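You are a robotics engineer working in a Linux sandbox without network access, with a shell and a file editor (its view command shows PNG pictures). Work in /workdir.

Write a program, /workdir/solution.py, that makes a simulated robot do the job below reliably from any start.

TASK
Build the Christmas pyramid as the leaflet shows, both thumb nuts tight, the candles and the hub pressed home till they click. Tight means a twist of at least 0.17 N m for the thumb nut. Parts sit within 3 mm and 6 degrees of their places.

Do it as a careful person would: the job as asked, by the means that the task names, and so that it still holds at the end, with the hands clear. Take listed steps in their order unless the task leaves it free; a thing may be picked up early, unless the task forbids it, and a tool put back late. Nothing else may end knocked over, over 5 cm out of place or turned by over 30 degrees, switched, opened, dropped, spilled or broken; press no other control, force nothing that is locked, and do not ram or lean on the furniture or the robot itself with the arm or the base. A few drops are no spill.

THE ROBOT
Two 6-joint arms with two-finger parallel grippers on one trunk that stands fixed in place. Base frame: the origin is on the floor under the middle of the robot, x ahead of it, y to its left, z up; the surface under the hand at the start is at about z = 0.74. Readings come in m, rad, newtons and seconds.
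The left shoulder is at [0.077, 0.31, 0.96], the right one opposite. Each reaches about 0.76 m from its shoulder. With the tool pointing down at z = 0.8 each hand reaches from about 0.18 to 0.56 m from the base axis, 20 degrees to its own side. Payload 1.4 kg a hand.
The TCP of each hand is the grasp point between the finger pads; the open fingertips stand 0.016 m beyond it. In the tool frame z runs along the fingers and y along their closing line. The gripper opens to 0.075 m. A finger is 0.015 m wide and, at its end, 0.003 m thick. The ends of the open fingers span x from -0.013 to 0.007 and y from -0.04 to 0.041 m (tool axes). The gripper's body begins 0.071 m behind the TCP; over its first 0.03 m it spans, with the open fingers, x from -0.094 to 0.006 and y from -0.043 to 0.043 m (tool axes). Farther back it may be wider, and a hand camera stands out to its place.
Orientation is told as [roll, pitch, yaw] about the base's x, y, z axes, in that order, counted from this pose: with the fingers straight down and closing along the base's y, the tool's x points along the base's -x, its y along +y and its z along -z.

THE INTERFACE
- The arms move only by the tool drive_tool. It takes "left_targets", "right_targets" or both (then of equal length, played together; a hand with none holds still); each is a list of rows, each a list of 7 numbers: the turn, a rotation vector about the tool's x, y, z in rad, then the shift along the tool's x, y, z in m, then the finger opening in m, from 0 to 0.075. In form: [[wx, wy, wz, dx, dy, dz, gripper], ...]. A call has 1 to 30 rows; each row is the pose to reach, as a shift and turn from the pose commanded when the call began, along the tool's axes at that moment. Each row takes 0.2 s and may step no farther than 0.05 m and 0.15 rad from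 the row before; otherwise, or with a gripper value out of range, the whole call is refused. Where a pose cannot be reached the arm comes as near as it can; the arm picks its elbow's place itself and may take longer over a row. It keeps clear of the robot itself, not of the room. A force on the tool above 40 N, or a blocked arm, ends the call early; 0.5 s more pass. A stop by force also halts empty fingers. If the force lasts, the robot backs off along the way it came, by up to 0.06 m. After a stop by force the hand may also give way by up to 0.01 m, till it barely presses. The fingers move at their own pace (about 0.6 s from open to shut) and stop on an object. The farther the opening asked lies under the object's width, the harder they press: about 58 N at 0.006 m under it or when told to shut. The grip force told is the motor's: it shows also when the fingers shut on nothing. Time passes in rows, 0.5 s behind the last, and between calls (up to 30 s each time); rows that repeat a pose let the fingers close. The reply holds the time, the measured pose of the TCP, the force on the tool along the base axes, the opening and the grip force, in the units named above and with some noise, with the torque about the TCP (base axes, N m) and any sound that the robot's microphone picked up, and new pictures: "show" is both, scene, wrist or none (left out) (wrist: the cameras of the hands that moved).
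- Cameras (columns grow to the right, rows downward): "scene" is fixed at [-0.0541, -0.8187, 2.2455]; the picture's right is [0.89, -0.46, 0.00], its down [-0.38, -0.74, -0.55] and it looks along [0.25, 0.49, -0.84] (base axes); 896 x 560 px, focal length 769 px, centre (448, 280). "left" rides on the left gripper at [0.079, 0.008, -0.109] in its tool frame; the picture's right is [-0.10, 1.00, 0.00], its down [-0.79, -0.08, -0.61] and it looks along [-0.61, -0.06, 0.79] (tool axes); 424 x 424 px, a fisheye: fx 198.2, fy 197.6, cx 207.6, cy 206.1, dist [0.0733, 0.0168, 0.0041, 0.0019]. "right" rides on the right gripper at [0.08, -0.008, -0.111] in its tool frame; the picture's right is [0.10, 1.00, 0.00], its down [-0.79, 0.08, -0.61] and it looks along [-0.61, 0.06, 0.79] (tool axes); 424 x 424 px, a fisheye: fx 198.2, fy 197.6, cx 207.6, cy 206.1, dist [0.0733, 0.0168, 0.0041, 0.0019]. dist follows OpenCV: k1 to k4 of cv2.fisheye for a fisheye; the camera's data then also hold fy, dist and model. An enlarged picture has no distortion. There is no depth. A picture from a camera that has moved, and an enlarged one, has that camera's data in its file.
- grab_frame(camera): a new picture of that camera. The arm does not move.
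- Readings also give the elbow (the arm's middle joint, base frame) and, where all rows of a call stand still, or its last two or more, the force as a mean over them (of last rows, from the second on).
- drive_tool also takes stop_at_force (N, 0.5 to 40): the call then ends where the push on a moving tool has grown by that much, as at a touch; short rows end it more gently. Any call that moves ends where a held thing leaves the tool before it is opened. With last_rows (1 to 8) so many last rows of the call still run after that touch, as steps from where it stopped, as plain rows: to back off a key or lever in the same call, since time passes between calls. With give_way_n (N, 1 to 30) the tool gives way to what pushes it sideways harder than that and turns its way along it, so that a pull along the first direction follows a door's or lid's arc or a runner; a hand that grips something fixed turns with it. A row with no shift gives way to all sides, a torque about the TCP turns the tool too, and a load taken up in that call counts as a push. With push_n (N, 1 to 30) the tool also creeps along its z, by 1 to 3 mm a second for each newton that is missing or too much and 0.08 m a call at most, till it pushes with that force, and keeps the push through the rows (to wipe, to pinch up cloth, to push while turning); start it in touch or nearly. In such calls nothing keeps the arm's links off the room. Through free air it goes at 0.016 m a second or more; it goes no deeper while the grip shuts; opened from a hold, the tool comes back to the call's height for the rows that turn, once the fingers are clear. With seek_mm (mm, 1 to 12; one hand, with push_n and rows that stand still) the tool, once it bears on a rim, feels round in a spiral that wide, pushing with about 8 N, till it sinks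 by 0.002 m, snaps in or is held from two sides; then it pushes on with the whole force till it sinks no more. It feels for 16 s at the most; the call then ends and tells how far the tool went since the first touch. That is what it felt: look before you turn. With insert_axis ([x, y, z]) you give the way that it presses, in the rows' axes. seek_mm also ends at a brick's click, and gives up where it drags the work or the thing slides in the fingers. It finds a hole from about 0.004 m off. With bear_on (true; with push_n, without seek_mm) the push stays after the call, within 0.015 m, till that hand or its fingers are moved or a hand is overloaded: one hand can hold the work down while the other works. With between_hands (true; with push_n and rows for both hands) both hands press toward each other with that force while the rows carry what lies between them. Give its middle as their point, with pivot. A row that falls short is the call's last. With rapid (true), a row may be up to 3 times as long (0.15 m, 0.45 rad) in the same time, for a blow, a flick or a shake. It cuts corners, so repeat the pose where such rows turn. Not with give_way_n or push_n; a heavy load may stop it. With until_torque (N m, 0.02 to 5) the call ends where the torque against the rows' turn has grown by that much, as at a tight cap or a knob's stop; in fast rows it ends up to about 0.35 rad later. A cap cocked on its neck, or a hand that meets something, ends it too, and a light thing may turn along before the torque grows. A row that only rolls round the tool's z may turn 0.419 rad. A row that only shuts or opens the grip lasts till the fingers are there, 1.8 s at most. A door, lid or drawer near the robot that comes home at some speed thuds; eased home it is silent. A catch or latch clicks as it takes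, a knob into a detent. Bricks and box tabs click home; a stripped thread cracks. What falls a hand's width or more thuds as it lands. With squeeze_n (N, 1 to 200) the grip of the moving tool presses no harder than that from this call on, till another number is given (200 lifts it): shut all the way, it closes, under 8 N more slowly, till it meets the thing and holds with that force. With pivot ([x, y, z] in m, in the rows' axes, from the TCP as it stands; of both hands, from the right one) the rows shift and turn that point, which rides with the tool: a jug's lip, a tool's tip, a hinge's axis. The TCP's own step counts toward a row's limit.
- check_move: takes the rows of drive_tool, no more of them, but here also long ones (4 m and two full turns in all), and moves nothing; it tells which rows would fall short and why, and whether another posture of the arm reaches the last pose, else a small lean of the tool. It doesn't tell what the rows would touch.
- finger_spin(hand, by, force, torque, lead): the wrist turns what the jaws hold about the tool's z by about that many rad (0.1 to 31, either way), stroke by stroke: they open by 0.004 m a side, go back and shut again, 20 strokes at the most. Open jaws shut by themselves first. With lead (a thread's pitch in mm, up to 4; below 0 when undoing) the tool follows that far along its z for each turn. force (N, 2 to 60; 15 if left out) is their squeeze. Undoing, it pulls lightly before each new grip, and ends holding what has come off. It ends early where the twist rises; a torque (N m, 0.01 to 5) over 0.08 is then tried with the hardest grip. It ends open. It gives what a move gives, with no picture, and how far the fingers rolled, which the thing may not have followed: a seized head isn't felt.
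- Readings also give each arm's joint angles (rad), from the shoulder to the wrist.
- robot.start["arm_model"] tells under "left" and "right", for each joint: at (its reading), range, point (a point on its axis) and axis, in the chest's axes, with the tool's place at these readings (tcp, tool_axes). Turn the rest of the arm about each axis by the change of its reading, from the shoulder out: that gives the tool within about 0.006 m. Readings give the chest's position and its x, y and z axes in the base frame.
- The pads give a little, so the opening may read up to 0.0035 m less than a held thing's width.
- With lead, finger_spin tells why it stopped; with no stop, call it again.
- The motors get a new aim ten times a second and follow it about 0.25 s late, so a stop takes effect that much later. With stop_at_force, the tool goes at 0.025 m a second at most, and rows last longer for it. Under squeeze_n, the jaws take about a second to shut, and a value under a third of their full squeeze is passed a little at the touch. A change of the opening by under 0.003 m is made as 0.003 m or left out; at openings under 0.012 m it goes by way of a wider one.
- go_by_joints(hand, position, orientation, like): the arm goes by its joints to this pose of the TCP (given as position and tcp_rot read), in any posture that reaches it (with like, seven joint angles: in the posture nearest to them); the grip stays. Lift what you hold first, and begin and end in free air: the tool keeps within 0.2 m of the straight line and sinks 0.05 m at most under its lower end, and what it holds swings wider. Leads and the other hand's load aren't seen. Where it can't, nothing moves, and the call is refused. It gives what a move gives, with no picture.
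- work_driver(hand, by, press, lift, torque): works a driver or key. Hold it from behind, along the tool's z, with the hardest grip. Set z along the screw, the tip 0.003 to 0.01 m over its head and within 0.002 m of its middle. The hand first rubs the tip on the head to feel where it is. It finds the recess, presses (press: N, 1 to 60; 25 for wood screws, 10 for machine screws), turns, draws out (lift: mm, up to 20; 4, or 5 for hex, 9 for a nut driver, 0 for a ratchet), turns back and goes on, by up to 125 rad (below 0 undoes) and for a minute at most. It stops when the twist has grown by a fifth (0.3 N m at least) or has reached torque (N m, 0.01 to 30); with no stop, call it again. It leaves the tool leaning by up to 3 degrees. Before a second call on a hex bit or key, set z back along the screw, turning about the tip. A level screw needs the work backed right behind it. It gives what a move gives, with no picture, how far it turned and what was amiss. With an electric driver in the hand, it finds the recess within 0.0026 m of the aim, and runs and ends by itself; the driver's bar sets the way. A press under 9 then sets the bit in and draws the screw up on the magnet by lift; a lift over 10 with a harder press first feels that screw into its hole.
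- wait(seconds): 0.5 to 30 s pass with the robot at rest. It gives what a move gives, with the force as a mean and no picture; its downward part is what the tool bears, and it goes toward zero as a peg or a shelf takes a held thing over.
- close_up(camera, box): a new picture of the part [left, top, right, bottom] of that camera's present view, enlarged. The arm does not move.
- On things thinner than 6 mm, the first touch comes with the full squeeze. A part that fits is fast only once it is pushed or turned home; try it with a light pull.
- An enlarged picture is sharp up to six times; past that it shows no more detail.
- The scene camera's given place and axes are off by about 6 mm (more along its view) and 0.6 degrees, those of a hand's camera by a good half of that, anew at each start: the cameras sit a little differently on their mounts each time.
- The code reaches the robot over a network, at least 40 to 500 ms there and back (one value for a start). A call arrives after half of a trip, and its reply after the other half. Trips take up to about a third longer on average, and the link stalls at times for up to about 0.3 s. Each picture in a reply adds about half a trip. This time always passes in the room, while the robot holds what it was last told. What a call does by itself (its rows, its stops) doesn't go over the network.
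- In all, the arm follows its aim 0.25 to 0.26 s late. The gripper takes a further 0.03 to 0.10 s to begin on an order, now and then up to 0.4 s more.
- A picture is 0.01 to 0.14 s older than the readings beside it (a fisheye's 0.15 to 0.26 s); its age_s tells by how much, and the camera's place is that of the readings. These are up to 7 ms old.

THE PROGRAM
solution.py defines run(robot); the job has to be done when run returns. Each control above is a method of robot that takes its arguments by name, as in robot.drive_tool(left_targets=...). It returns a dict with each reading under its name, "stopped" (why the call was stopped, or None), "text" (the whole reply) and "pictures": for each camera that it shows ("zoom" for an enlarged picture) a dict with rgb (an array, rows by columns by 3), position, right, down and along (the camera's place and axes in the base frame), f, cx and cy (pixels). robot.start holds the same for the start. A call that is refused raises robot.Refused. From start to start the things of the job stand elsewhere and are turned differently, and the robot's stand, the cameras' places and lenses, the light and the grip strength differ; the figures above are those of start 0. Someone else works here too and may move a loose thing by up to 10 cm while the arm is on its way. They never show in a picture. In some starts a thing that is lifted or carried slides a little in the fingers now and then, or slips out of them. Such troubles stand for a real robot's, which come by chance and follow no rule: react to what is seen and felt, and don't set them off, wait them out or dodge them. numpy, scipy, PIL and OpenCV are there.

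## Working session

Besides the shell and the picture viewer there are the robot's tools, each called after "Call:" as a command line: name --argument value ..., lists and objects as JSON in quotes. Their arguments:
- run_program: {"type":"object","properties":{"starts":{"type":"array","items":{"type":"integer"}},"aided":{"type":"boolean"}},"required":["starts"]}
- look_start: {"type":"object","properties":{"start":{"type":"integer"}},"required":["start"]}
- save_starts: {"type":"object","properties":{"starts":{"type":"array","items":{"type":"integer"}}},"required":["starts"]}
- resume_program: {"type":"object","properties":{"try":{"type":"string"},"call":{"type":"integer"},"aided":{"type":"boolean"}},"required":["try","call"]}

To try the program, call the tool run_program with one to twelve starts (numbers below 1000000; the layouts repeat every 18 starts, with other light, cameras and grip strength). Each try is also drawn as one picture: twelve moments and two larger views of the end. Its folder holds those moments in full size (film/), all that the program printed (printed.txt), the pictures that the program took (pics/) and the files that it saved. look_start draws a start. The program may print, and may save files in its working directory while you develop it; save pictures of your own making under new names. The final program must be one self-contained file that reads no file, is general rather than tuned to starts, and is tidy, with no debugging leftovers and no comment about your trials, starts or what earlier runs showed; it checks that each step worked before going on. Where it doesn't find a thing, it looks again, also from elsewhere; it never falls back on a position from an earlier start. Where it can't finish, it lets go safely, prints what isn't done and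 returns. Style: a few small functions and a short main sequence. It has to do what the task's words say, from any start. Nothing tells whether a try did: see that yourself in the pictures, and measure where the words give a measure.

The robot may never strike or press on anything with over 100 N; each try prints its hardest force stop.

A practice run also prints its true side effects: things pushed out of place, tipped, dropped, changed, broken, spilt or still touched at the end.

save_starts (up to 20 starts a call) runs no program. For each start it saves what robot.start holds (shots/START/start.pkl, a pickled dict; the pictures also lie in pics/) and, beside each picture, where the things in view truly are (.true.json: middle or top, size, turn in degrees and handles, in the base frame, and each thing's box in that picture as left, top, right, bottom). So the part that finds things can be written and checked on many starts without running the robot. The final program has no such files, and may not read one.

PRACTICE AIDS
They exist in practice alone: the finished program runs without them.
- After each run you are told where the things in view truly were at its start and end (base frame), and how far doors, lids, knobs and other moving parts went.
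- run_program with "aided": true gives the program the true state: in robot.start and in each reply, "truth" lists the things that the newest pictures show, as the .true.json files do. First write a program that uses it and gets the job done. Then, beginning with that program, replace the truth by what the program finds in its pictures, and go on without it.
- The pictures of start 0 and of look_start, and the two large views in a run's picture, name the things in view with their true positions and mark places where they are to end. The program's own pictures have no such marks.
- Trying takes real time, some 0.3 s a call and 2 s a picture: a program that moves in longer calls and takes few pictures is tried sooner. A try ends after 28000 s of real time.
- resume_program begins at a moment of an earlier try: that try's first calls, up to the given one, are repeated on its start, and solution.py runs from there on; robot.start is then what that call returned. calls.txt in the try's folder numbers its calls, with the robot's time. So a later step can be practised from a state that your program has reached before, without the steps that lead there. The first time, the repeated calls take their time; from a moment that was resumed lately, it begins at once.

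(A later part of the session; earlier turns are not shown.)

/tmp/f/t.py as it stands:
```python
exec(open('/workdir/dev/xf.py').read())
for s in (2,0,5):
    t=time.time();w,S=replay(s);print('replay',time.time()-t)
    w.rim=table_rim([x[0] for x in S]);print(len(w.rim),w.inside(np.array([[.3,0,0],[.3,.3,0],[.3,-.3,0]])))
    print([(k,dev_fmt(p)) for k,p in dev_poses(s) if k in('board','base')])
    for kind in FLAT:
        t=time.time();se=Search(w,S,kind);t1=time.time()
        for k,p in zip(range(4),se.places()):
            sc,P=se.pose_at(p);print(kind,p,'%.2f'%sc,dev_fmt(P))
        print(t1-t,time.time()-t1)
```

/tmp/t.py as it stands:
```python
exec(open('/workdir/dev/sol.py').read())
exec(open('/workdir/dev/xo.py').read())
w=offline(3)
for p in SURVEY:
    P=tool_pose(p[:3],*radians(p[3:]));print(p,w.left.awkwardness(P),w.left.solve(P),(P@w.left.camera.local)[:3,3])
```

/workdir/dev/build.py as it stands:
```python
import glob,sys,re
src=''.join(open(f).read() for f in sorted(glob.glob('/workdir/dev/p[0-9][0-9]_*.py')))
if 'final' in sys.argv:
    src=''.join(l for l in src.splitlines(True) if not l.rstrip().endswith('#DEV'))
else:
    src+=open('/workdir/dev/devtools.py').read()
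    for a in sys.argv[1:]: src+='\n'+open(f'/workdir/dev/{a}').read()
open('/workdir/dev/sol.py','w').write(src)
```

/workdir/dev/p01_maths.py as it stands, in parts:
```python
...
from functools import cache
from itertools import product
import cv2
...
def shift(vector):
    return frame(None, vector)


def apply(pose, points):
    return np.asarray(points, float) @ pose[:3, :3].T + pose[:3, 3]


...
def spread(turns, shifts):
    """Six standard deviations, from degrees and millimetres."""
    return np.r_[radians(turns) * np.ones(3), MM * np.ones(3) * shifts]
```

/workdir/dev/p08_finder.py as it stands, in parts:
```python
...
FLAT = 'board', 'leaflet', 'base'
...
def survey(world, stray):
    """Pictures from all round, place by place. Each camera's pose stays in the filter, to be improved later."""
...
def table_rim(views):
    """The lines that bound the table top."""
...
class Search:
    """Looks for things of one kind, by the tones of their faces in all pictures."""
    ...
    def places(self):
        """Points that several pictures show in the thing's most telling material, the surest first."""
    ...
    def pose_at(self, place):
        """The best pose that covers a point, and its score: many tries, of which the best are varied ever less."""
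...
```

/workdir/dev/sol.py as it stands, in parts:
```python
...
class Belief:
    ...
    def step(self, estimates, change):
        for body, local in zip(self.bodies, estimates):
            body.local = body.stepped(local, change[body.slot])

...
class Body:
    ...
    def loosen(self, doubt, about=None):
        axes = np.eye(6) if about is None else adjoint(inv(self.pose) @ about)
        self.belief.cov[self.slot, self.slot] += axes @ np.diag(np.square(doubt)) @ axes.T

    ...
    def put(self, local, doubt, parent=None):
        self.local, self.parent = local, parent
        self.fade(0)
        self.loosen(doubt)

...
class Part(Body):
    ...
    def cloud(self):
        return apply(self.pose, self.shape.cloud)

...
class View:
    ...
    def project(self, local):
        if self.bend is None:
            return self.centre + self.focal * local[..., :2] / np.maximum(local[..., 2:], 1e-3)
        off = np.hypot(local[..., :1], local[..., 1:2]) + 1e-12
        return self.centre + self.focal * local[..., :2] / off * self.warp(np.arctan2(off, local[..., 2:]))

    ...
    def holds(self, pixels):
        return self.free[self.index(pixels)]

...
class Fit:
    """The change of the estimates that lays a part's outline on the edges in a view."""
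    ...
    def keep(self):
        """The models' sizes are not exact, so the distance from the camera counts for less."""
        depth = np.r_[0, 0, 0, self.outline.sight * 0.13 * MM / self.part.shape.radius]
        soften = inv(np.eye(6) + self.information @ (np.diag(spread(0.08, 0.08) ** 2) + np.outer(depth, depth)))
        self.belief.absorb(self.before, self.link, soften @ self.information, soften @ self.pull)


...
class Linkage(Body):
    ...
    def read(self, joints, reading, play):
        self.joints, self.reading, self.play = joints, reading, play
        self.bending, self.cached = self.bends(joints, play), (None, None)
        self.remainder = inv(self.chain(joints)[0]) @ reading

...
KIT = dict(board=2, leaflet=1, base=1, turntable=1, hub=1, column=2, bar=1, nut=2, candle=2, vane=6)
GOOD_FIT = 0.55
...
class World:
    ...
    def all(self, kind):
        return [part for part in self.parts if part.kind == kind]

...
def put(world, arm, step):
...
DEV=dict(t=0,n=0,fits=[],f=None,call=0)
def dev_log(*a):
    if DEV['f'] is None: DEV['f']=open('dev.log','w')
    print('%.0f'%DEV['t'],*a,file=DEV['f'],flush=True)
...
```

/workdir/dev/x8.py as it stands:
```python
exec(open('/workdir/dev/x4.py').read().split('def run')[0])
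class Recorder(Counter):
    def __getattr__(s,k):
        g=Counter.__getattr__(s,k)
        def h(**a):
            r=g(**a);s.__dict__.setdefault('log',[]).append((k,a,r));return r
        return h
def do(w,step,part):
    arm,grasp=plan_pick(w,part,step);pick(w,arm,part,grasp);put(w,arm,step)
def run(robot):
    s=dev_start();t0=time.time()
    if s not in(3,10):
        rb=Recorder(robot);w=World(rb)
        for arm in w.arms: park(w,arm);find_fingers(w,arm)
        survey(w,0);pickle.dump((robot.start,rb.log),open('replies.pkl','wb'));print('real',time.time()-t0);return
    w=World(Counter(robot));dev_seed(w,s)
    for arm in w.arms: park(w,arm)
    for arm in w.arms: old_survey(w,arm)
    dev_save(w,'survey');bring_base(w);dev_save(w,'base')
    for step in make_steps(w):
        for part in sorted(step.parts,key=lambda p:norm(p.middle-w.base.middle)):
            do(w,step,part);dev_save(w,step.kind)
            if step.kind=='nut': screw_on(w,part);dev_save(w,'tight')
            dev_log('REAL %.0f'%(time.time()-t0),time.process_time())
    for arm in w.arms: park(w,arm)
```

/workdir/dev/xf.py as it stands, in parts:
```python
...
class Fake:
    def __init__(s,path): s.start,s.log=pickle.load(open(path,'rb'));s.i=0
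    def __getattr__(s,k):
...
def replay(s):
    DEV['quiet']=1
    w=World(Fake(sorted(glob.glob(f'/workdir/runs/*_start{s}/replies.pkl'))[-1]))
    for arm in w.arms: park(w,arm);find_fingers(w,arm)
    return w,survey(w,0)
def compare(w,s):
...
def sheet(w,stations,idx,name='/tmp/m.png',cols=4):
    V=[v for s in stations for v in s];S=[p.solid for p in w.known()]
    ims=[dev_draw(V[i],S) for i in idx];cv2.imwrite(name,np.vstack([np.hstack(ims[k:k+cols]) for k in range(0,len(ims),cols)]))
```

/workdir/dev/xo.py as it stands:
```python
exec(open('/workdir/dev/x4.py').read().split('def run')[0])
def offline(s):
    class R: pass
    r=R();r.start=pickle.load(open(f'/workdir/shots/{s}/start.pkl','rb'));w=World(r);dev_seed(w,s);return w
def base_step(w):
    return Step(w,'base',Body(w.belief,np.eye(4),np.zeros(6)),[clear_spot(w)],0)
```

```bash
cd /workdir/dev; sed -i "s/s.start,s.log=pickle.load(open(path,'rb'));s.i=0/s.start,s.log=pickle.load(open(path,'rb'));s.i=0;s.log+=[[e for e in s.log if 'right_targets' in e[1]][0]]*3/" xf.py; export PYTHONPATH=$PYTHONPATH:/workdir/dev; cd /tmp/f; python3 t.py
```

```text
replay 1.480548620223999
14 [0.05 0.04 0.07]
[('base', '(443.0 43.0 740.0 mm | 0.0 0.0 100.0 deg)'), ('board', '(455.0 260.0 740.0 mm | 0.0 0.0 0.0 deg)'), ('board', '(455.0 -221.0 740.0 mm | 0.0 0.0 0.0 deg)')]
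board [ 0.43 -0.19  0.75] 5.70 (435.4 -235.4 740.0 mm | 0.0 0.0 -6.6 deg)
board [0.43 0.21 0.75] 5.92 (461.7 248.1 740.0 mm | 0.0 0.0 -2.0 deg)
board [0.52 0.24 0.75] 6.66 (466.4 253.1 740.0 mm | 0.0 0.0 178.2 deg)
board [0.34 0.2  0.75] 6.71 (464.8 248.9 740.0 mm | 0.0 0.0 -2.9 deg)
0.2134077548980713 5.2846221923828125
leaflet [0.41 0.16 0.74] 1.96 (378.9 159.5 740.0 mm | 0.0 0.0 6.8 deg)
leaflet [ 0.44 -0.17  0.74] 1.68 (524.1 -135.0 740.0 mm | 0.0 0.0 -73.5 deg)
leaflet [ 0.78 -0.08  0.75] 2.33 (701.1 -74.7 740.0 mm | 0.0 0.0 8.1 deg)
leaflet [ 0.4  -0.32  0.75] 1.43 (547.3 -117.7 740.0 mm | 0.0 0.0 -66.2 deg)
0.2125685214996338 5.2185375690460205
base [ 0.42 -0.01  0.75] 7.24 (442.0 35.6 740.0 mm | 0.0 0.0 98.5 deg)
base [0.4  0.04 0.74] 7.21 (443.9 33.6 740.0 mm | 0.0 0.0 71.2 deg)
base [ 0.47 -0.01  0.75] 7.29 (442.5 33.4 740.0 mm | 0.0 0.0 -5.3 deg)
base [0.45 0.06 0.75] 8.33 (442.6 37.2 740.0 mm | 0.0 0.0 -8.3 deg)
0.4203965663909912 5.10969877243042
replay 1.5534615516662598
20 [0.11 0.11 0.11]
[('base', '(410.0 26.0 740.0 mm | 0.0 0.0 18.0 deg)'), ('board', '(407.9 259.5 740.0 mm | 0.0 0.0 2.0 deg)'), ('board', '(422.8 -263.4 740.0 mm | 0.0 0.0 6.0 deg)')]
board [0.42 0.16 0.75] 6.14 (386.8 254.6 740.0 mm | 0.0 0.0 0.1 deg)
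board [ 0.42 -0.19  0.75] 6.71 (408.8 -261.5 740.0 mm | -0.0 -0.0 -173.9 deg)
board [ 0.5  -0.23  0.75] 6.07 (408.7 -260.4 740.0 mm | 0.0 0.0 5.7 deg)
board [ 0.33 -0.2   0.75] 5.99 (400.7 -266.2 740.0 mm | -0.0 -0.0 -173.3 deg)
0.19590306282043457 4.75130558013916
leaflet [ 0.62 -0.01  0.76] 2.81 (603.4 -40.4 740.0 mm | 0.0 0.0 8.9 deg)
leaflet [0.42 0.16 0.75] 1.36 (470.7 99.4 740.0 mm | 0.0 0.0 54.3 deg)
leaflet [ 0.42 -0.19  0.76] 1.76 (531.2 -106.3 740.0 mm | 0.0 0.0 -62.2 deg)
leaflet [ 0.67 -0.22  0.75] 3.08 (601.9 -33.5 740.0 mm | 0.0 0.0 7.0 deg)
0.18124747276306152 4.716852903366089
base [ 0.39 -0.03  0.75] 6.68 (388.6 21.8 740.0 mm | 0.0 0.0 21.2 deg)
base [0.42 0.02 0.75] 6.64 (386.6 25.0 740.0 mm | 0.0 0.0 20.0 deg)
base [0.39 0.07 0.75] 6.83 (388.8 25.2 740.0 mm | 0.0 0.0 -20.3 deg)
base [0.37 0.02 0.75] 7.17 (390.4 25.2 740.0 mm | -0.0 -0.0 -158.9 deg)
0.385481595993042 4.888564109802246
replay 1.253464937210083
16 [0.05 0.06 0.05]
[('base', '(458.0 14.0 740.0 mm | -0.0 -0.0 -111.0 deg)'), ('board', '(457.0 253.4 740.0 mm | 0.0 0.0 7.0 deg)'), ('board', '(455.2 -251.3 740.0 mm | 0.0 0.0 -7.0 deg)')]
board [ 0.46 -0.16  0.75] 6.84 (448.7 -252.8 740.0 mm | 0.0 0.0 -4.1 deg)
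board [0.42 0.18 0.74] 5.59 (455.4 253.6 740.0 mm | 0.0 0.0 5.0 deg)
board [ 0.37 -0.21  0.74] 7.02 (453.2 -251.2 740.0 mm | 0.0 0.0 -3.2 deg)
board [ 0.39 -0.3   0.74] 7.09 (451.3 -251.7 740.0 mm | 0.0 0.0 175.9 deg)
0.1911323070526123 4.556132078170776
leaflet [0.42 0.15 0.75] 1.28 (526.0 119.1 740.0 mm | 0.0 0.0 62.1 deg)
leaflet [ 0.45 -0.17  0.74] 1.20 (361.9 -138.1 740.0 mm | 0.0 0.0 -6.1 deg)
leaflet [0.49 0.27 0.75] 1.76 (551.2 100.6 740.0 mm | 0.0 0.0 52.5 deg)
leaflet [ 0.4  -0.31  0.75] 0.91 (362.8 -119.3 740.0 mm | 0.0 0.0 -6.5 deg)
0.18248701095581055 4.6352009773254395
base [0.43 0.03 0.75] 7.15 (448.8 10.2 740.0 mm | 0.0 0.0 142.4 deg)
base [ 0.39 -0.02  0.74] 6.08 (444.4 10.5 740.0 mm | 0.0 0.0 -11.6 deg)
base [ 0.44 -0.02  0.75] 6.82 (444.7 14.5 740.0 mm | 0.0 0.0 175.7 deg)
base [ 0.49 -0.    0.75] 6.15 (444.4 12.9 740.0 mm | 0.0 0.0 170.8 deg)
0.3799021244049072 4.61676287651062
```

```bash
cd /workdir/dev; cat >> p08_finder.py <<'EOF'


def confirm(world, stations, part):
    """Fits a part in the pictures that show it, the nearest first, and tells how well its outline matches them."""
    views = [view for views in stations for view in views
             if view.holds(view.project(apply(inv(view.camera.pose), part.cloud[::20]))).mean() > 0.4]
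    shares, counts = [0], [30]
    for view in sorted(views, key=lambda view: norm(view.camera.pose[:3, 3] - part.middle)):
        fit = Fit(world, part, view)
        if fit.share > GOOD_FIT + 0.05:
            fit.keep()
        shares.append(fit.share)
        counts.append(fit.count * view.focal[0] / 200)
    DEV['shares'] = np.array(shares[1:])  #DEV
    return np.average(shares, weights=counts)


def try_pose(world, stations, part, pose, wanted):
    """Takes it that a part lies at a pose if the pictures bear that out; else all stays as it was."""
    estimates, cov = world.belief.estimates(), world.belief.cov.copy()
    doubt = dict(board=spread((0.03, 0.03, 4), (15, 15, 0.2)), base=spread((0.03, 0.03, 6), (3, 3, 0.1)),
                 leaflet=spread((0.03, 1, 3), (10, 10, 0.2)), hub=spread((4, 4, 15), 2))
    part.put(pose, np.zeros(6))
    part.loosen(doubt.get(part.kind, spread(4, 2)), pose @ shift(part.shape.middle * (part.kind not in FLAT)))
    part.known = True
    match = confirm(world, stations, part)
    part.known = match > wanted
    dev_log('try', part.kind, '%.2f' % match, part.middle * 1000, 'tilt %.0f' % degrees(np.arccos(part.pose[2, 2].clip(-1, 1))), DEV['shares'])  #DEV
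    if not part.known:
        world.belief.step(estimates, np.zeros(len(cov)))
        world.belief.cov = cov
    return part.known


def find(world, stations, kind, wanted):
    missing = [part for part in world.all(kind) if not part.known]
    if missing:
        search = Search(world, stations, kind)
        guesses = [search.pose_at(place) for place in islice(search.places(), 2 * len(missing) + 2)]
        guesses.sort(key=lambda guess: -guess[0])
        for score, pose in guesses:
            dev_log('guess', kind, '%.2f' % score, apply(pose, search.shape.middle) * 1000, 'tilt %.0f' % degrees(np.arccos(pose[2, 2].clip(-1, 1))))  #DEV
            middles = [part.middle for part in world.all(kind) if part.known]
            is_new = all(norm(apply(pose, search.shape.middle) - middle) > 0.5 * search.shape.radius for middle in middles)
            if missing and is_new and score > max(0.5 * guesses[0][0], 0) and try_pose(world, stations, missing[0], pose, wanted):
                missing.pop(0)


def take_stock(world):
    """Looks all round till every thing is found, from other places each time."""
    for attempt in range(3):
        stations = survey(world, world.rim is not None)
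        for kind in KIT:
            if kind in FLAT:
                world.rim = table_rim([views[0] for views in stations])
            for wanted in (0.75, 0.7, 0.65):
                find(world, stations, kind, wanted)
        if all(part.known for part in world.parts):
            return
EOF
sed -i 's/from itertools import product/from itertools import islice, product/' p01_maths.py
cat >> xf.py <<'EOF'
def stock(w,S):
    for kind in KIT:
        t=time.time()
        if kind in FLAT: w.rim=table_rim([x[0] for x in S])
        for wanted in (.75,.7,.65): find(w,S,kind,wanted)
        dev_log('TIME',kind,'%.1f'%(time.time()-t))
def report(w,s):
    C=compare(w,s);m=np.median([c[1] for c in C if type(c)!=str],axis=0);print('start',s,'offset',m,'unknown',[p.kind for p in w.parts if not p.known])
    for c in C:
        if type(c)==str or norm(c[1]-m)>4 or (abs(c[2]-c[3])>5 and not (c[0] in('bar','column') and abs(180-c[2]-c[3])<5)): print('   ',c if type(c)==str else (c[0],c[1]-m,*np.round(c[2:])))
EOF
export PYTHONPATH=$PYTHONPATH:/workdir/dev; python3 build.py x8.py; cd /tmp/f; cat > t.py <<'EOF'
exec(open('/workdir/dev/xf.py').read())
import sys
for s in map(int,sys.argv[1:]):
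    t=time.time();w,S=replay(s);stock(w,S);report(w,s);print(time.time()-t)
sheet(w,S,[0,6,7,8,18,24,25,26,27,28,29,30])
EOF
python3 t.py 2; grep "try\|guess\|TIME" dev.log | cut -c1-200
```

```text
start 2 offset [ 0.24  7.15 -1.03] unknown ['candle', 'candle', 'vane']
    ('turntable', array([-11.59,   2.47,   1.54]), np.float64(16.0), np.float64(16.0), np.float64(-179.0), np.float64(151.0))
    ('column', array([-6.24,  2.69,  0.21]), np.float64(180.0), np.float64(0.0), np.float64(-110.0), np.float64(-90.0))
    ('column', array([-5.63,  4.27,  0.17]), np.float64(180.0), np.float64(0.0), np.float64(-54.0), np.float64(-90.0))
    ('bar', array([-9.43, -0.99,  0.99]), np.float64(165.0), np.float64(0.0), np.float64(-106.0), np.float64(73.0))
    ('vane', array([-0.39, -4.05, -0.17]), np.float64(162.0), np.float64(162.0), np.float64(-166.0), np.float64(-167.0))
    ('vane', array([ 3.47, -4.13, -1.35]), np.float64(11.0), np.float64(0.0), np.float64(-88.0), np.float64(-90.0))
    ('vane', array([ 0.55, -2.01,  0.37]), np.float64(12.0), np.float64(0.0), np.float64(-89.0), np.float64(-90.0))
    ('vane', array([ 4.53, -2.43, -0.7 ]), np.float64(2.0), np.float64(0.0), np.float64(-89.0), np.float64(-90.0))
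    ('vane', array([ 1.98, -0.58,  0.32]), np.float64(9.0), np.float64(0.0), np.float64(-88.0), np.float64(-90.0))
    ('vane', array([-63.47,  -2.43,  -0.7 ]), np.float64(2.0), np.float64(0.0), np.float64(-89.0), np.float64(-90.0))
    ('nut', array([ 0.39,  2.69, -0.94]), np.float64(86.0), np.float64(0.0), np.float64(140.0), np.float64(-2.0))
    battery candle MISSING
    ('nut', array([ 4.13,  1.87, -0.84]), np.float64(2.0), np.float64(0.0), np.float64(-100.0), np.float64(-73.0))
    battery candle MISSING
    ('hub', array([ 8.16,  2.09, -2.73]), np.float64(29.0), np.float64(29.0), np.float64(116.0), np.float64(115.0))
143.58062887191772
10 guess board 6.71 [464.82 248.94 748.  ] tilt 0
10 try board 0.73 [443.55 266.45 747.99] tilt 0 [0.67 0.73 0.72 0.88 0.67 0.78 0.88 0.7  0.67 0.74 0.86 0.66 0.75 0.66 0.6 ]
10 guess board 6.66 [466.39 253.06 748.  ] tilt 0
10 try board 0.73 [444.46 269.45 747.99] tilt 0 [0.66 0.73 0.72 0.88 0.67 0.78 0.88 0.7  0.67 0.74 0.86 0.66 0.74 0.7  0.62]
10 guess board 6.63 [ 435.54 -236.25  748.  ] tilt 0
10 try board 0.81 [ 467.98 -223.93  748.01] tilt 0 [0.86 0.85 0.83 0.88 0.86 0.85 0.81 0.78 0.85 0.77 0.87 0.71 0.73 0.8 ]
10 guess board 5.92 [461.74 248.1  748.  ] tilt 0
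10 try board 0.74 [448.19 270.14 747.85] tilt 0 [0.67 0.73 0.72 0.89 0.77 0.87 0.73 0.86 0.68 0.65 0.66 0.74 0.88 0.65 0.67]
10 guess board 5.79 [ 435.78 -236.96  748.  ] tilt 0
10 guess board 5.70 [ 435.35 -235.39  748.  ] tilt 0
10 guess board 6.84 [459.22 260.79 748.  ] tilt 0
10 try board 0.74 [447.55 270.82 747.84] tilt 0 [0.65 0.74 0.72 0.89 0.67 0.77 0.87 0.73 0.86 0.68 0.65 0.66 0.73 0.88 0.65 0.67]
10 guess board 6.80 [460.19 263.85 748.  ] tilt 0
10 guess board 6.48 [459.08 265.22 748.  ] tilt 0
10 guess board 5.72 [461.1  267.52 748.  ] tilt 0
10 TIME board 15.8
10 guess leaflet 2.55 [781.47 -10.91 871.09] tilt 0
10 try leaflet 0.74 [776.39  -9.83 869.87] tilt 1 [0.82 0.85 0.8  0.72 0.84 0.74 0.87 0.68 0.66]
10 guess leaflet 2.52 [779.8    6.26 871.09] tilt 0
10 try leaflet 0.74 [776.3   -7.52 869.91] tilt 1 [0.82 0.85 0.72 0.84 0.85 0.75 0.87 0.69 0.66]
10 guess leaflet 2.37 [779.    -5.86 871.09] tilt 0
10 try leaflet 0.74 [776.21  -8.92 869.87] tilt 1 [0.82 0.85 0.8  0.73 0.85 0.75 0.87 0.68 0.66]
10 guess leaflet 2.17 [780.25  -6.11 871.09] tilt 0
10 try leaflet 0.73 [776.23  -8.93 869.88] tilt 1 [0.81 0.85 0.8  0.71 0.85 0.75 0.87 0.68 0.66]
10 guess leaflet 2.92 [780.93  -5.58 871.09] tilt 0
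10 try leaflet 0.74 [776.38  -9.04 869.86] tilt 1 [0.82 0.85 0.8  0.72 0.84 0.74 0.87 0.68 0.67]
10 guess leaflet 2.86 [784.91  -6.08 871.09] tilt 0
10 guess leaflet 2.48 [780.79  -5.99 871.09] tilt 0
10 guess leaflet 2.46 [780.41  -9.12 871.09] tilt 0
10 TIME leaflet 10.7
10 guess base 8.97 [441.84  49.92 802.  ] tilt 0
10 try base 0.78 [442.08  50.78 801.68] tilt 0 [0.78 0.79 0.79 0.78 0.83 0.78 0.71 0.83 0.76 0.8  0.79 0.8  0.82 0.8 ]
10 guess base 8.66 [440.39  50.96 802.  ] tilt 0
10 guess base 8.22 [442.99  51.27 802.  ] tilt 0
10 guess base 7.97 [441.73  49.52 802.  ] tilt 0
10 TIME base 5.0
10 guess turntable 2.56 [456.54 401.88 806.47] tilt 13
10 try turntable 0.80 [456.61 402.86 807.82] tilt 17 [0.83 0.8  0.81 0.84 0.82 0.77 0.82 0.83 0.76 0.72]
10 guess turntable 2.34 [458.14 403.91 805.36] tilt 15
10 guess turntable 2.09 [460.03 405.02 806.06] tilt 19
10 guess turntable 1.77 [458.49 405.01 807.24] tilt 16
10 TIME turntable 4.8
10 guess hub 5.64 [ 621.37 -300.01  772.96] tilt 26
10 try hub 0.79 [ 622.19 -299.86  771.61] tilt 29 [0.8  0.82 0.76 0.83 0.76 0.8  0.78 0.81 0.71 0.66 0.83]
10 guess hub 4.93 [ 621.27 -300.96  772.7 ] tilt 22
10 guess hub 4.90 [ 620.22 -300.45  772.65] tilt 22
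10 guess hub 0.98 [507.61 201.14 800.82] tilt 101
10 TIME hub 5.0
10 guess column 4.58 [492.02 208.32 789.88] tilt 178
10 try column 0.79 [491.86 208.97 788.28] tilt 180 [0.85 0.76 0.85 0.8  0.82 0.81 0.78 0.82 0.82 0.81 0.89 0.85]
10 guess column 4.56 [558.65 211.41 786.81] tilt 177
10 try column 0.79 [558.53 211.   788.03] tilt 180 [0.82 0.77 0.82 0.8  0.79 0.81 0.78 0.81 0.84 0.84 0.82 0.89]
10 guess column 4.49 [560.   211.19 790.68] tilt 178
10 guess column 4.40 [559.16 210.91 789.59] tilt 180
10 guess column 4.26 [492.3  209.31 788.32] tilt 2
10 guess column 4.21 [493.7  209.68 786.4 ] tilt 1
10 TIME column 8.6
10 guess bar 6.57 [321.19 300.42 758.3 ] tilt 151
10 try bar 0.84 [322.19 301.12 761.09] tilt 165 [0.89 0.89 0.79 0.91 0.88 0.9  0.88 0.89 0.83 0.85 0.82 0.86]
10 guess bar 6.30 [321.21 300.2  760.35] tilt 41
10 guess bar 6.07 [321.74 301.86 759.05] tilt 35
10 guess bar 0.00 [ 432.98 -195.64  743.85] tilt 2
10 TIME bar 6.1
10 guess nut 6.45 [ 596.24 -201.47  766.8 ] tilt 13
10 try nut 0.82 [ 595.66 -200.93  766.44] tilt 2 [0.87 0.83 0.89 0.88 0.81 0.86 0.84 0.87 0.83 0.88 0.84 0.85 0.86 0.87 0.86]
10 guess nut 6.45 [ 596.82 -201.7   766.86] tilt 8
10 guess nut 6.42 [ 597.21 -202.1   765.13] tilt 62
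10 guess nut 4.94 [585.77 -25.39 753.28] tilt 22
10 try nut 0.72 [585.83 -25.98 750.12] tilt 40 [0.88 0.64 0.85 0.8  0.8  0.89 0.78 0.77 0.61 0.88 0.88 0.84]
10 guess nut 1.87 [ 420.97 -140.9   752.56] tilt 86
10 guess nut 1.70 [ 421.76 -139.25  750.55] tilt 90
10 guess nut 5.13 [584.07 -26.57 750.38] tilt 86
10 try nut 0.74 [584.32 -25.63 751.03] tilt 86 [0.87 0.66 0.87 0.77 0.88 0.87 0.8  0.77 0.67 0.89 0.87 0.85]
10 guess nut 2.49 [ 489.88 -137.9   750.4 ] tilt 95
10 guess nut 1.82 [ 421.12 -137.61  754.3 ] tilt 91
10 guess nut 1.58 [ 417.47 -138.91  751.83] tilt 94
10 TIME nut 15.2
10 guess candle 5.78 [306.19 -79.06 746.13] tilt 88
10 try candle 0.43 [302.   -78.46 748.09] tilt 87 [0.56 0.49 0.3  0.61 0.43 0.6  0.65 0.56 0.6 ]
10 guess candle 5.61 [305.99 -79.58 744.51] tilt 91
10 try candle 0.45 [302.82 -75.94 744.13] tilt 98 [0.56 0.46 0.38 0.63 0.46 0.62 0.58 0.57 0.53]
10 guess candle 5.55 [304.35 -79.24 745.85] tilt 88
10 try candle 0.46 [301.41 -77.84 748.5 ] tilt 86 [0.53 0.49 0.4  0.61 0.43 0.58 0.77 0.59 0.62]
10 guess candle 5.07 [308.78 -80.18 746.41] tilt 86
10 try candle 0.43 [304.7  -83.7  749.44] tilt 83 [0.48 0.49 0.35 0.56 0.39 0.66 0.59 0.56 0.69]
10 guess candle 4.97 [303.9  -77.57 743.62] tilt 88
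10 try candle 0.43 [302.48 -77.77 747.7 ] tilt 86 [0.55 0.44 0.27 0.62 0.45 0.6  0.57 0.58 0.63]
10 guess candle 4.95 [331.55 -75.71 751.86] tilt 85
10 try candle 0.46 [336.24 -73.97 753.07] tilt 86 [0.52 0.61 0.58 0.68 0.32 0.3  0.72 0.47 0.7  0.66 0.37 0.47]
10 guess candle 5.61 [304.65 -80.79 745.45] tilt 91
10 try candle 0.46 [302.51 -76.04 744.07] tilt 98 [0.56 0.5  0.4  0.61 0.44 0.6  0.56 0.58 0.59]
10 guess candle 5.38 [305.59 -80.14 745.72] tilt 88
10 try candle 0.46 [302.49 -78.06 747.57] tilt 87 [0.56 0.52 0.37 0.62 0.46 0.6  0.58 0.57 0.64]
10 guess candle 5.35 [305.16 -78.59 745.16] tilt 92
10 try candle 0.45 [301.74 -77.7  748.02] tilt 86 [0.54 0.5  0.37 0.61 0.45 0.58 0.55 0.57 0.61]
10 guess candle 5.23 [304.85 -79.96 745.03] tilt 88
10 try candle 0.39 [302.6  -78.23 747.68] tilt 88 [0.53 0.45 0.22 0.62 0.44 0.6  0.11 0.58 0.57 0.64]
10 guess candle 5.02 [331.63 -75.22 749.42] tilt 83
10 try candle 0.46 [333.8  -77.13 756.55] tilt 90 [0.5  0.58 0.61 0.66 0.43 0.21 0.68 0.49 0.65 0.67 0.53 0.53]
10 guess candle 4.99 [310.67 -79.09 745.7 ] tilt 87
10 try candle 0.46 [303.37 -77.48 747.28] tilt 88 [0.55 0.53 0.38 0.64 0.43 0.6  0.6  0.56 0.64]
10 guess candle 5.77 [308.54 -81.41 747.42] tilt 97
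10 try candle 0.45 [303.53 -80.52 751.39] tilt 108 [0.51 0.51 0.37 0.6  0.44 0.63 0.59 0.55 0.6 ]
10 guess candle 5.42 [306.69 -83.19 745.65] tilt 89
10 try candle 0.44 [305.52 -82.88 748.7 ] tilt 94 [0.5  0.47 0.37 0.59 0.35 0.63 0.55 0.65 0.52 0.63]
10 guess candle 5.31 [334.27 -74.53 748.99] tilt 87
10 try candle 0.47 [337.14 -73.98 752.53] tilt 89 [0.54 0.6  0.6  0.33 0.29 0.65 0.68 0.47 0.67 0.68 0.39 0.49]
10 guess candle 5.29 [304.23 -79.45 744.42] tilt 92
10 try candle 0.42 [302.31 -78.21 747.71] tilt 88 [0.56 0.49 0.31 0.6  0.44 0.62 0.1  0.59 0.55 0.65]
10 guess candle 5.06 [309.93 -80.22 747.96] tilt 83
10 try candle 0.43 [304.09 -79.12 748.71] tilt 84 [0.48 0.5  0.36 0.59 0.41 0.64 0.58 0.57 0.62]
10 guess candle 5.00 [332.85 -75.49 750.55] tilt 86
10 try candle 0.47 [334.63 -74.94 752.34] tilt 91 [0.55 0.62 0.62 0.62 0.43 0.3  0.7  0.45 0.67 0.65 0.4  0.51]
10 TIME candle 26.4
10 guess vane 5.06 [316.77 -78.58 749.97] tilt 160
10 try vane 0.74 [318.4  -77.91 750.05] tilt 161 [0.81 0.82 0.75 0.76 0.72 0.78 0.76 0.78 0.81 0.77 0.73]
10 guess vane 4.68 [315.7  -78.96 750.51] tilt 164
10 try vane 0.76 [317.62 -78.13 749.79] tilt 162 [0.82 0.82 0.76 0.79 0.72 0.78 0.81 0.78 0.81 0.78 0.73]
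10 guess vane 4.53 [318.27 -75.36 745.01] tilt 26
10 guess vane 2.44 [279.38 -90.08 746.22] tilt 46
10 guess vane 1.13 [ 418.58 -165.87  761.59] tilt 171
10 guess vane 0.91 [ 488.15 -162.98  755.  ] tilt 18
10 guess vane 0.77 [ 490.41 -266.46  753.44] tilt 21
10 guess vane 0.76 [ 421.8  -265.18  761.93] tilt 175
10 guess vane 0.75 [ 488.84 -163.    754.24] tilt 11
10 guess vane 0.72 [ 423.52 -212.71  754.  ] tilt 38
10 guess vane 0.72 [ 491.71 -265.8   762.95] tilt 176
10 guess vane 0.69 [ 353.2  -269.56  754.36] tilt 156
10 guess vane 0.61 [ 417.73 -163.61  759.18] tilt 166
10 guess vane 0.54 [ 353.4  -268.34  754.61] tilt 155
10 guess vane 0.95 [ 417.41 -163.95  754.65] tilt 22
10 try vane 0.66 [ 418.24 -165.04  760.71] tilt 13 [0.69 0.7  0.63 0.75 0.66 0.7  0.63 0.65 0.55 0.74 0.58 0.63 0.58 0.61 0.81 0.58 0.69]
10 guess vane 0.85 [ 417.34 -164.73  757.68] tilt 17
10 try vane 0.66 [ 417.38 -165.28  761.64] tilt 12 [0.69 0.64 0.64 0.74 0.66 0.75 0.64 0.68 0.55 0.75 0.58 0.63 0.56 0.58 0.81 0.56 0.66]
10 guess vane 0.84 [ 488.87 -161.74  752.66] tilt 14
10 try vane 0.65 [ 487.89 -163.29  761.31] tilt 8 [0.68 0.65 0.65 0.69 0.58 0.72 0.65 0.75 0.6  0.67 0.52 0.49 0.6  0.53]
10 guess vane 0.84 [ 487.34 -164.28  756.41] tilt 178
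10 try vane 0.56 [ 489.62 -163.93  767.37] tilt 165 [0.62 0.63 0.62 0.57 0.57 0.56 0.64 0.65 0.55 0.51 0.49 0.4  0.59 0.41]
10 guess vane 0.80 [ 354.05 -267.6   755.06] tilt 154
10 try vane 0.64 [ 354.62 -269.87  765.05] tilt 168 [0.8  0.71 0.8  0.8  0.66 0.68 0.71 0.53 0.52 0.69 0.8  0.7 ]
10 guess vane 0.79 [ 489.26 -266.17  753.75] tilt 22
10 try vane 0.58 [ 490.9  -264.63  759.88] tilt 9 [0.7  0.79 0.56 0.57 0.52 0.47 0.61 0.54 0.64 0.67 0.38 0.61 0.67]
10 guess vane 0.72 [ 491.47 -266.14  754.83] tilt 14
10 try vane 0.65 [ 490.35 -266.03  761.  ] tilt 1 [0.77 0.84 0.63 0.64 0.58 0.61 0.66 0.71 0.67 0.64 0.41 0.61 0.66]
10 guess vane 0.72 [ 489.5  -164.    759.07] tilt 171
10 try vane 0.54 [ 488.99 -163.7   768.04] tilt 165 [0.59 0.64 0.62 0.61 0.6  0.47 0.63 0.53 0.56 0.55 0.43 0.4  0.58 0.43]
10 guess vane 0.70 [ 492.21 -263.99  761.58] tilt 175
10 try vane 0.58 [ 490.78 -265.66  767.43] tilt 174 [0.79 0.79 0.61 0.53 0.59 0.42 0.64 0.65 0.66 0.48 0.3  0.6  0.62]
10 guess vane 0.68 [ 421.66 -266.31  765.28] tilt 174
10 try vane 0.64 [ 420.41 -266.41  769.19] tilt 174 [0.73 0.77 0.65 0.74 0.69 0.62 0.65 0.67 0.7  0.7  0.42 0.43 0.69 0.68 0.64 0.61]
10 guess vane 0.68 [ 420.13 -165.44  762.82] tilt 168
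10 try vane 0.60 [ 420.44 -164.87  768.05] tilt 173 [0.66 0.54 0.66 0.66 0.66 0.65 0.68 0.67 0.55 0.63 0.55 0.5  0.61 0.57 0.75 0.59 0.64]
10 guess vane -0.26 [410.8  226.27 785.57] tilt 99
10 guess vane 0.96 [ 487.54 -162.46  753.29] tilt 18
10 try vane 0.65 [ 487.62 -163.51  761.51] tilt 9 [0.69 0.65 0.66 0.71 0.58 0.71 0.64 0.75 0.59 0.67 0.51 0.48 0.6  0.52]
10 guess vane 0.95 [ 419.05 -164.94  765.38] tilt 169
10 try vane 0.60 [ 420.51 -164.59  767.84] tilt 174 [0.66 0.5  0.64 0.65 0.66 0.63 0.67 0.7  0.54 0.64 0.56 0.5  0.59 0.55 0.59 0.65]
10 guess vane 0.92 [ 488.85 -163.56  756.2 ] tilt 10
10 guess vane 0.84 [ 486.4  -160.95  757.88] tilt 7
10 guess vane 0.84 [ 421.87 -264.07  755.41] tilt 14
10 try vane 0.70 [ 421.97 -267.04  760.53] tilt 2 [0.77 0.81 0.79 0.74 0.84 0.65 0.77 0.66 0.74 0.69 0.45 0.55 0.7  0.53 0.66 0.61]
10 guess vane 0.74 [ 489.85 -266.07  764.9 ] tilt 171
10 try vane 0.58 [ 490.51 -265.36  767.68] tilt 174 [0.75 0.77 0.6  0.55 0.57 0.5  0.63 0.61 0.67 0.45 0.31 0.62 0.63]
10 guess vane 0.72 [ 418.68 -165.4   757.4 ] tilt 11
10 try vane 0.66 [ 417.76 -164.67  761.45] tilt 12 [0.71 0.67 0.63 0.76 0.67 0.74 0.63 0.7  0.53 0.74 0.59 0.63 0.57 0.59 0.57 0.66]
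10 guess vane 0.67 [ 353.55 -266.53  753.99] tilt 18
10 try vane 0.67 [ 352.71 -268.98  759.62] tilt 11 [0.83 0.79 0.81 0.78 0.64 0.69 0.67 0.53 0.62 0.67 0.74 0.72]
10 guess vane 0.63 [ 418.24 -162.62  755.35] tilt 17
10 guess vane 0.60 [ 488.8  -266.09  757.46] tilt 165
10 try vane 0.55 [ 490.21 -264.79  766.71] tilt 174 [0.81 0.78 0.56 0.53 0.52 0.39 0.54 0.65 0.61 0.48 0.25 0.63 0.63]
10 guess vane 0.48 [ 353.56 -268.23  753.62] tilt 32
10 guess vane -0.36 [424.82 267.38 782.51] tilt 39
10 TIME vane 44.3
```

```bash
cd /workdir; ls dev; wc -l dev/p*.py
```

```text
__pycache__
build.py
devtools.py
dims.py
kin.py
meas.py
old_p9.py
old_vision.py
p01_maths.py
p02_shapes.py
p03_parts.py
p04_filter.py
p05_vision.py
p06_arm.py
p07_world.py
p08_finder.py
p09_plan.py
p10_work.py
pshapes.py
refit.py
sol.py
x1.py
x10.py
x2.py
x3.py
x4.py
x5.py
x6.py
x7.py
x8.py
x9.py
xf.py
xo.py
  100 dev/p01_maths.py
  115 dev/p02_shapes.py
   88 dev/p03_parts.py
  108 dev/p04_filter.py
  185 dev/p05_vision.py
  266 dev/p06_arm.py
  134 dev/p07_world.py
  204 dev/p08_finder.py
   97 dev/p09_plan.py
  261 dev/p10_work.py
   43 dev/pshapes.py
 1601 total
```

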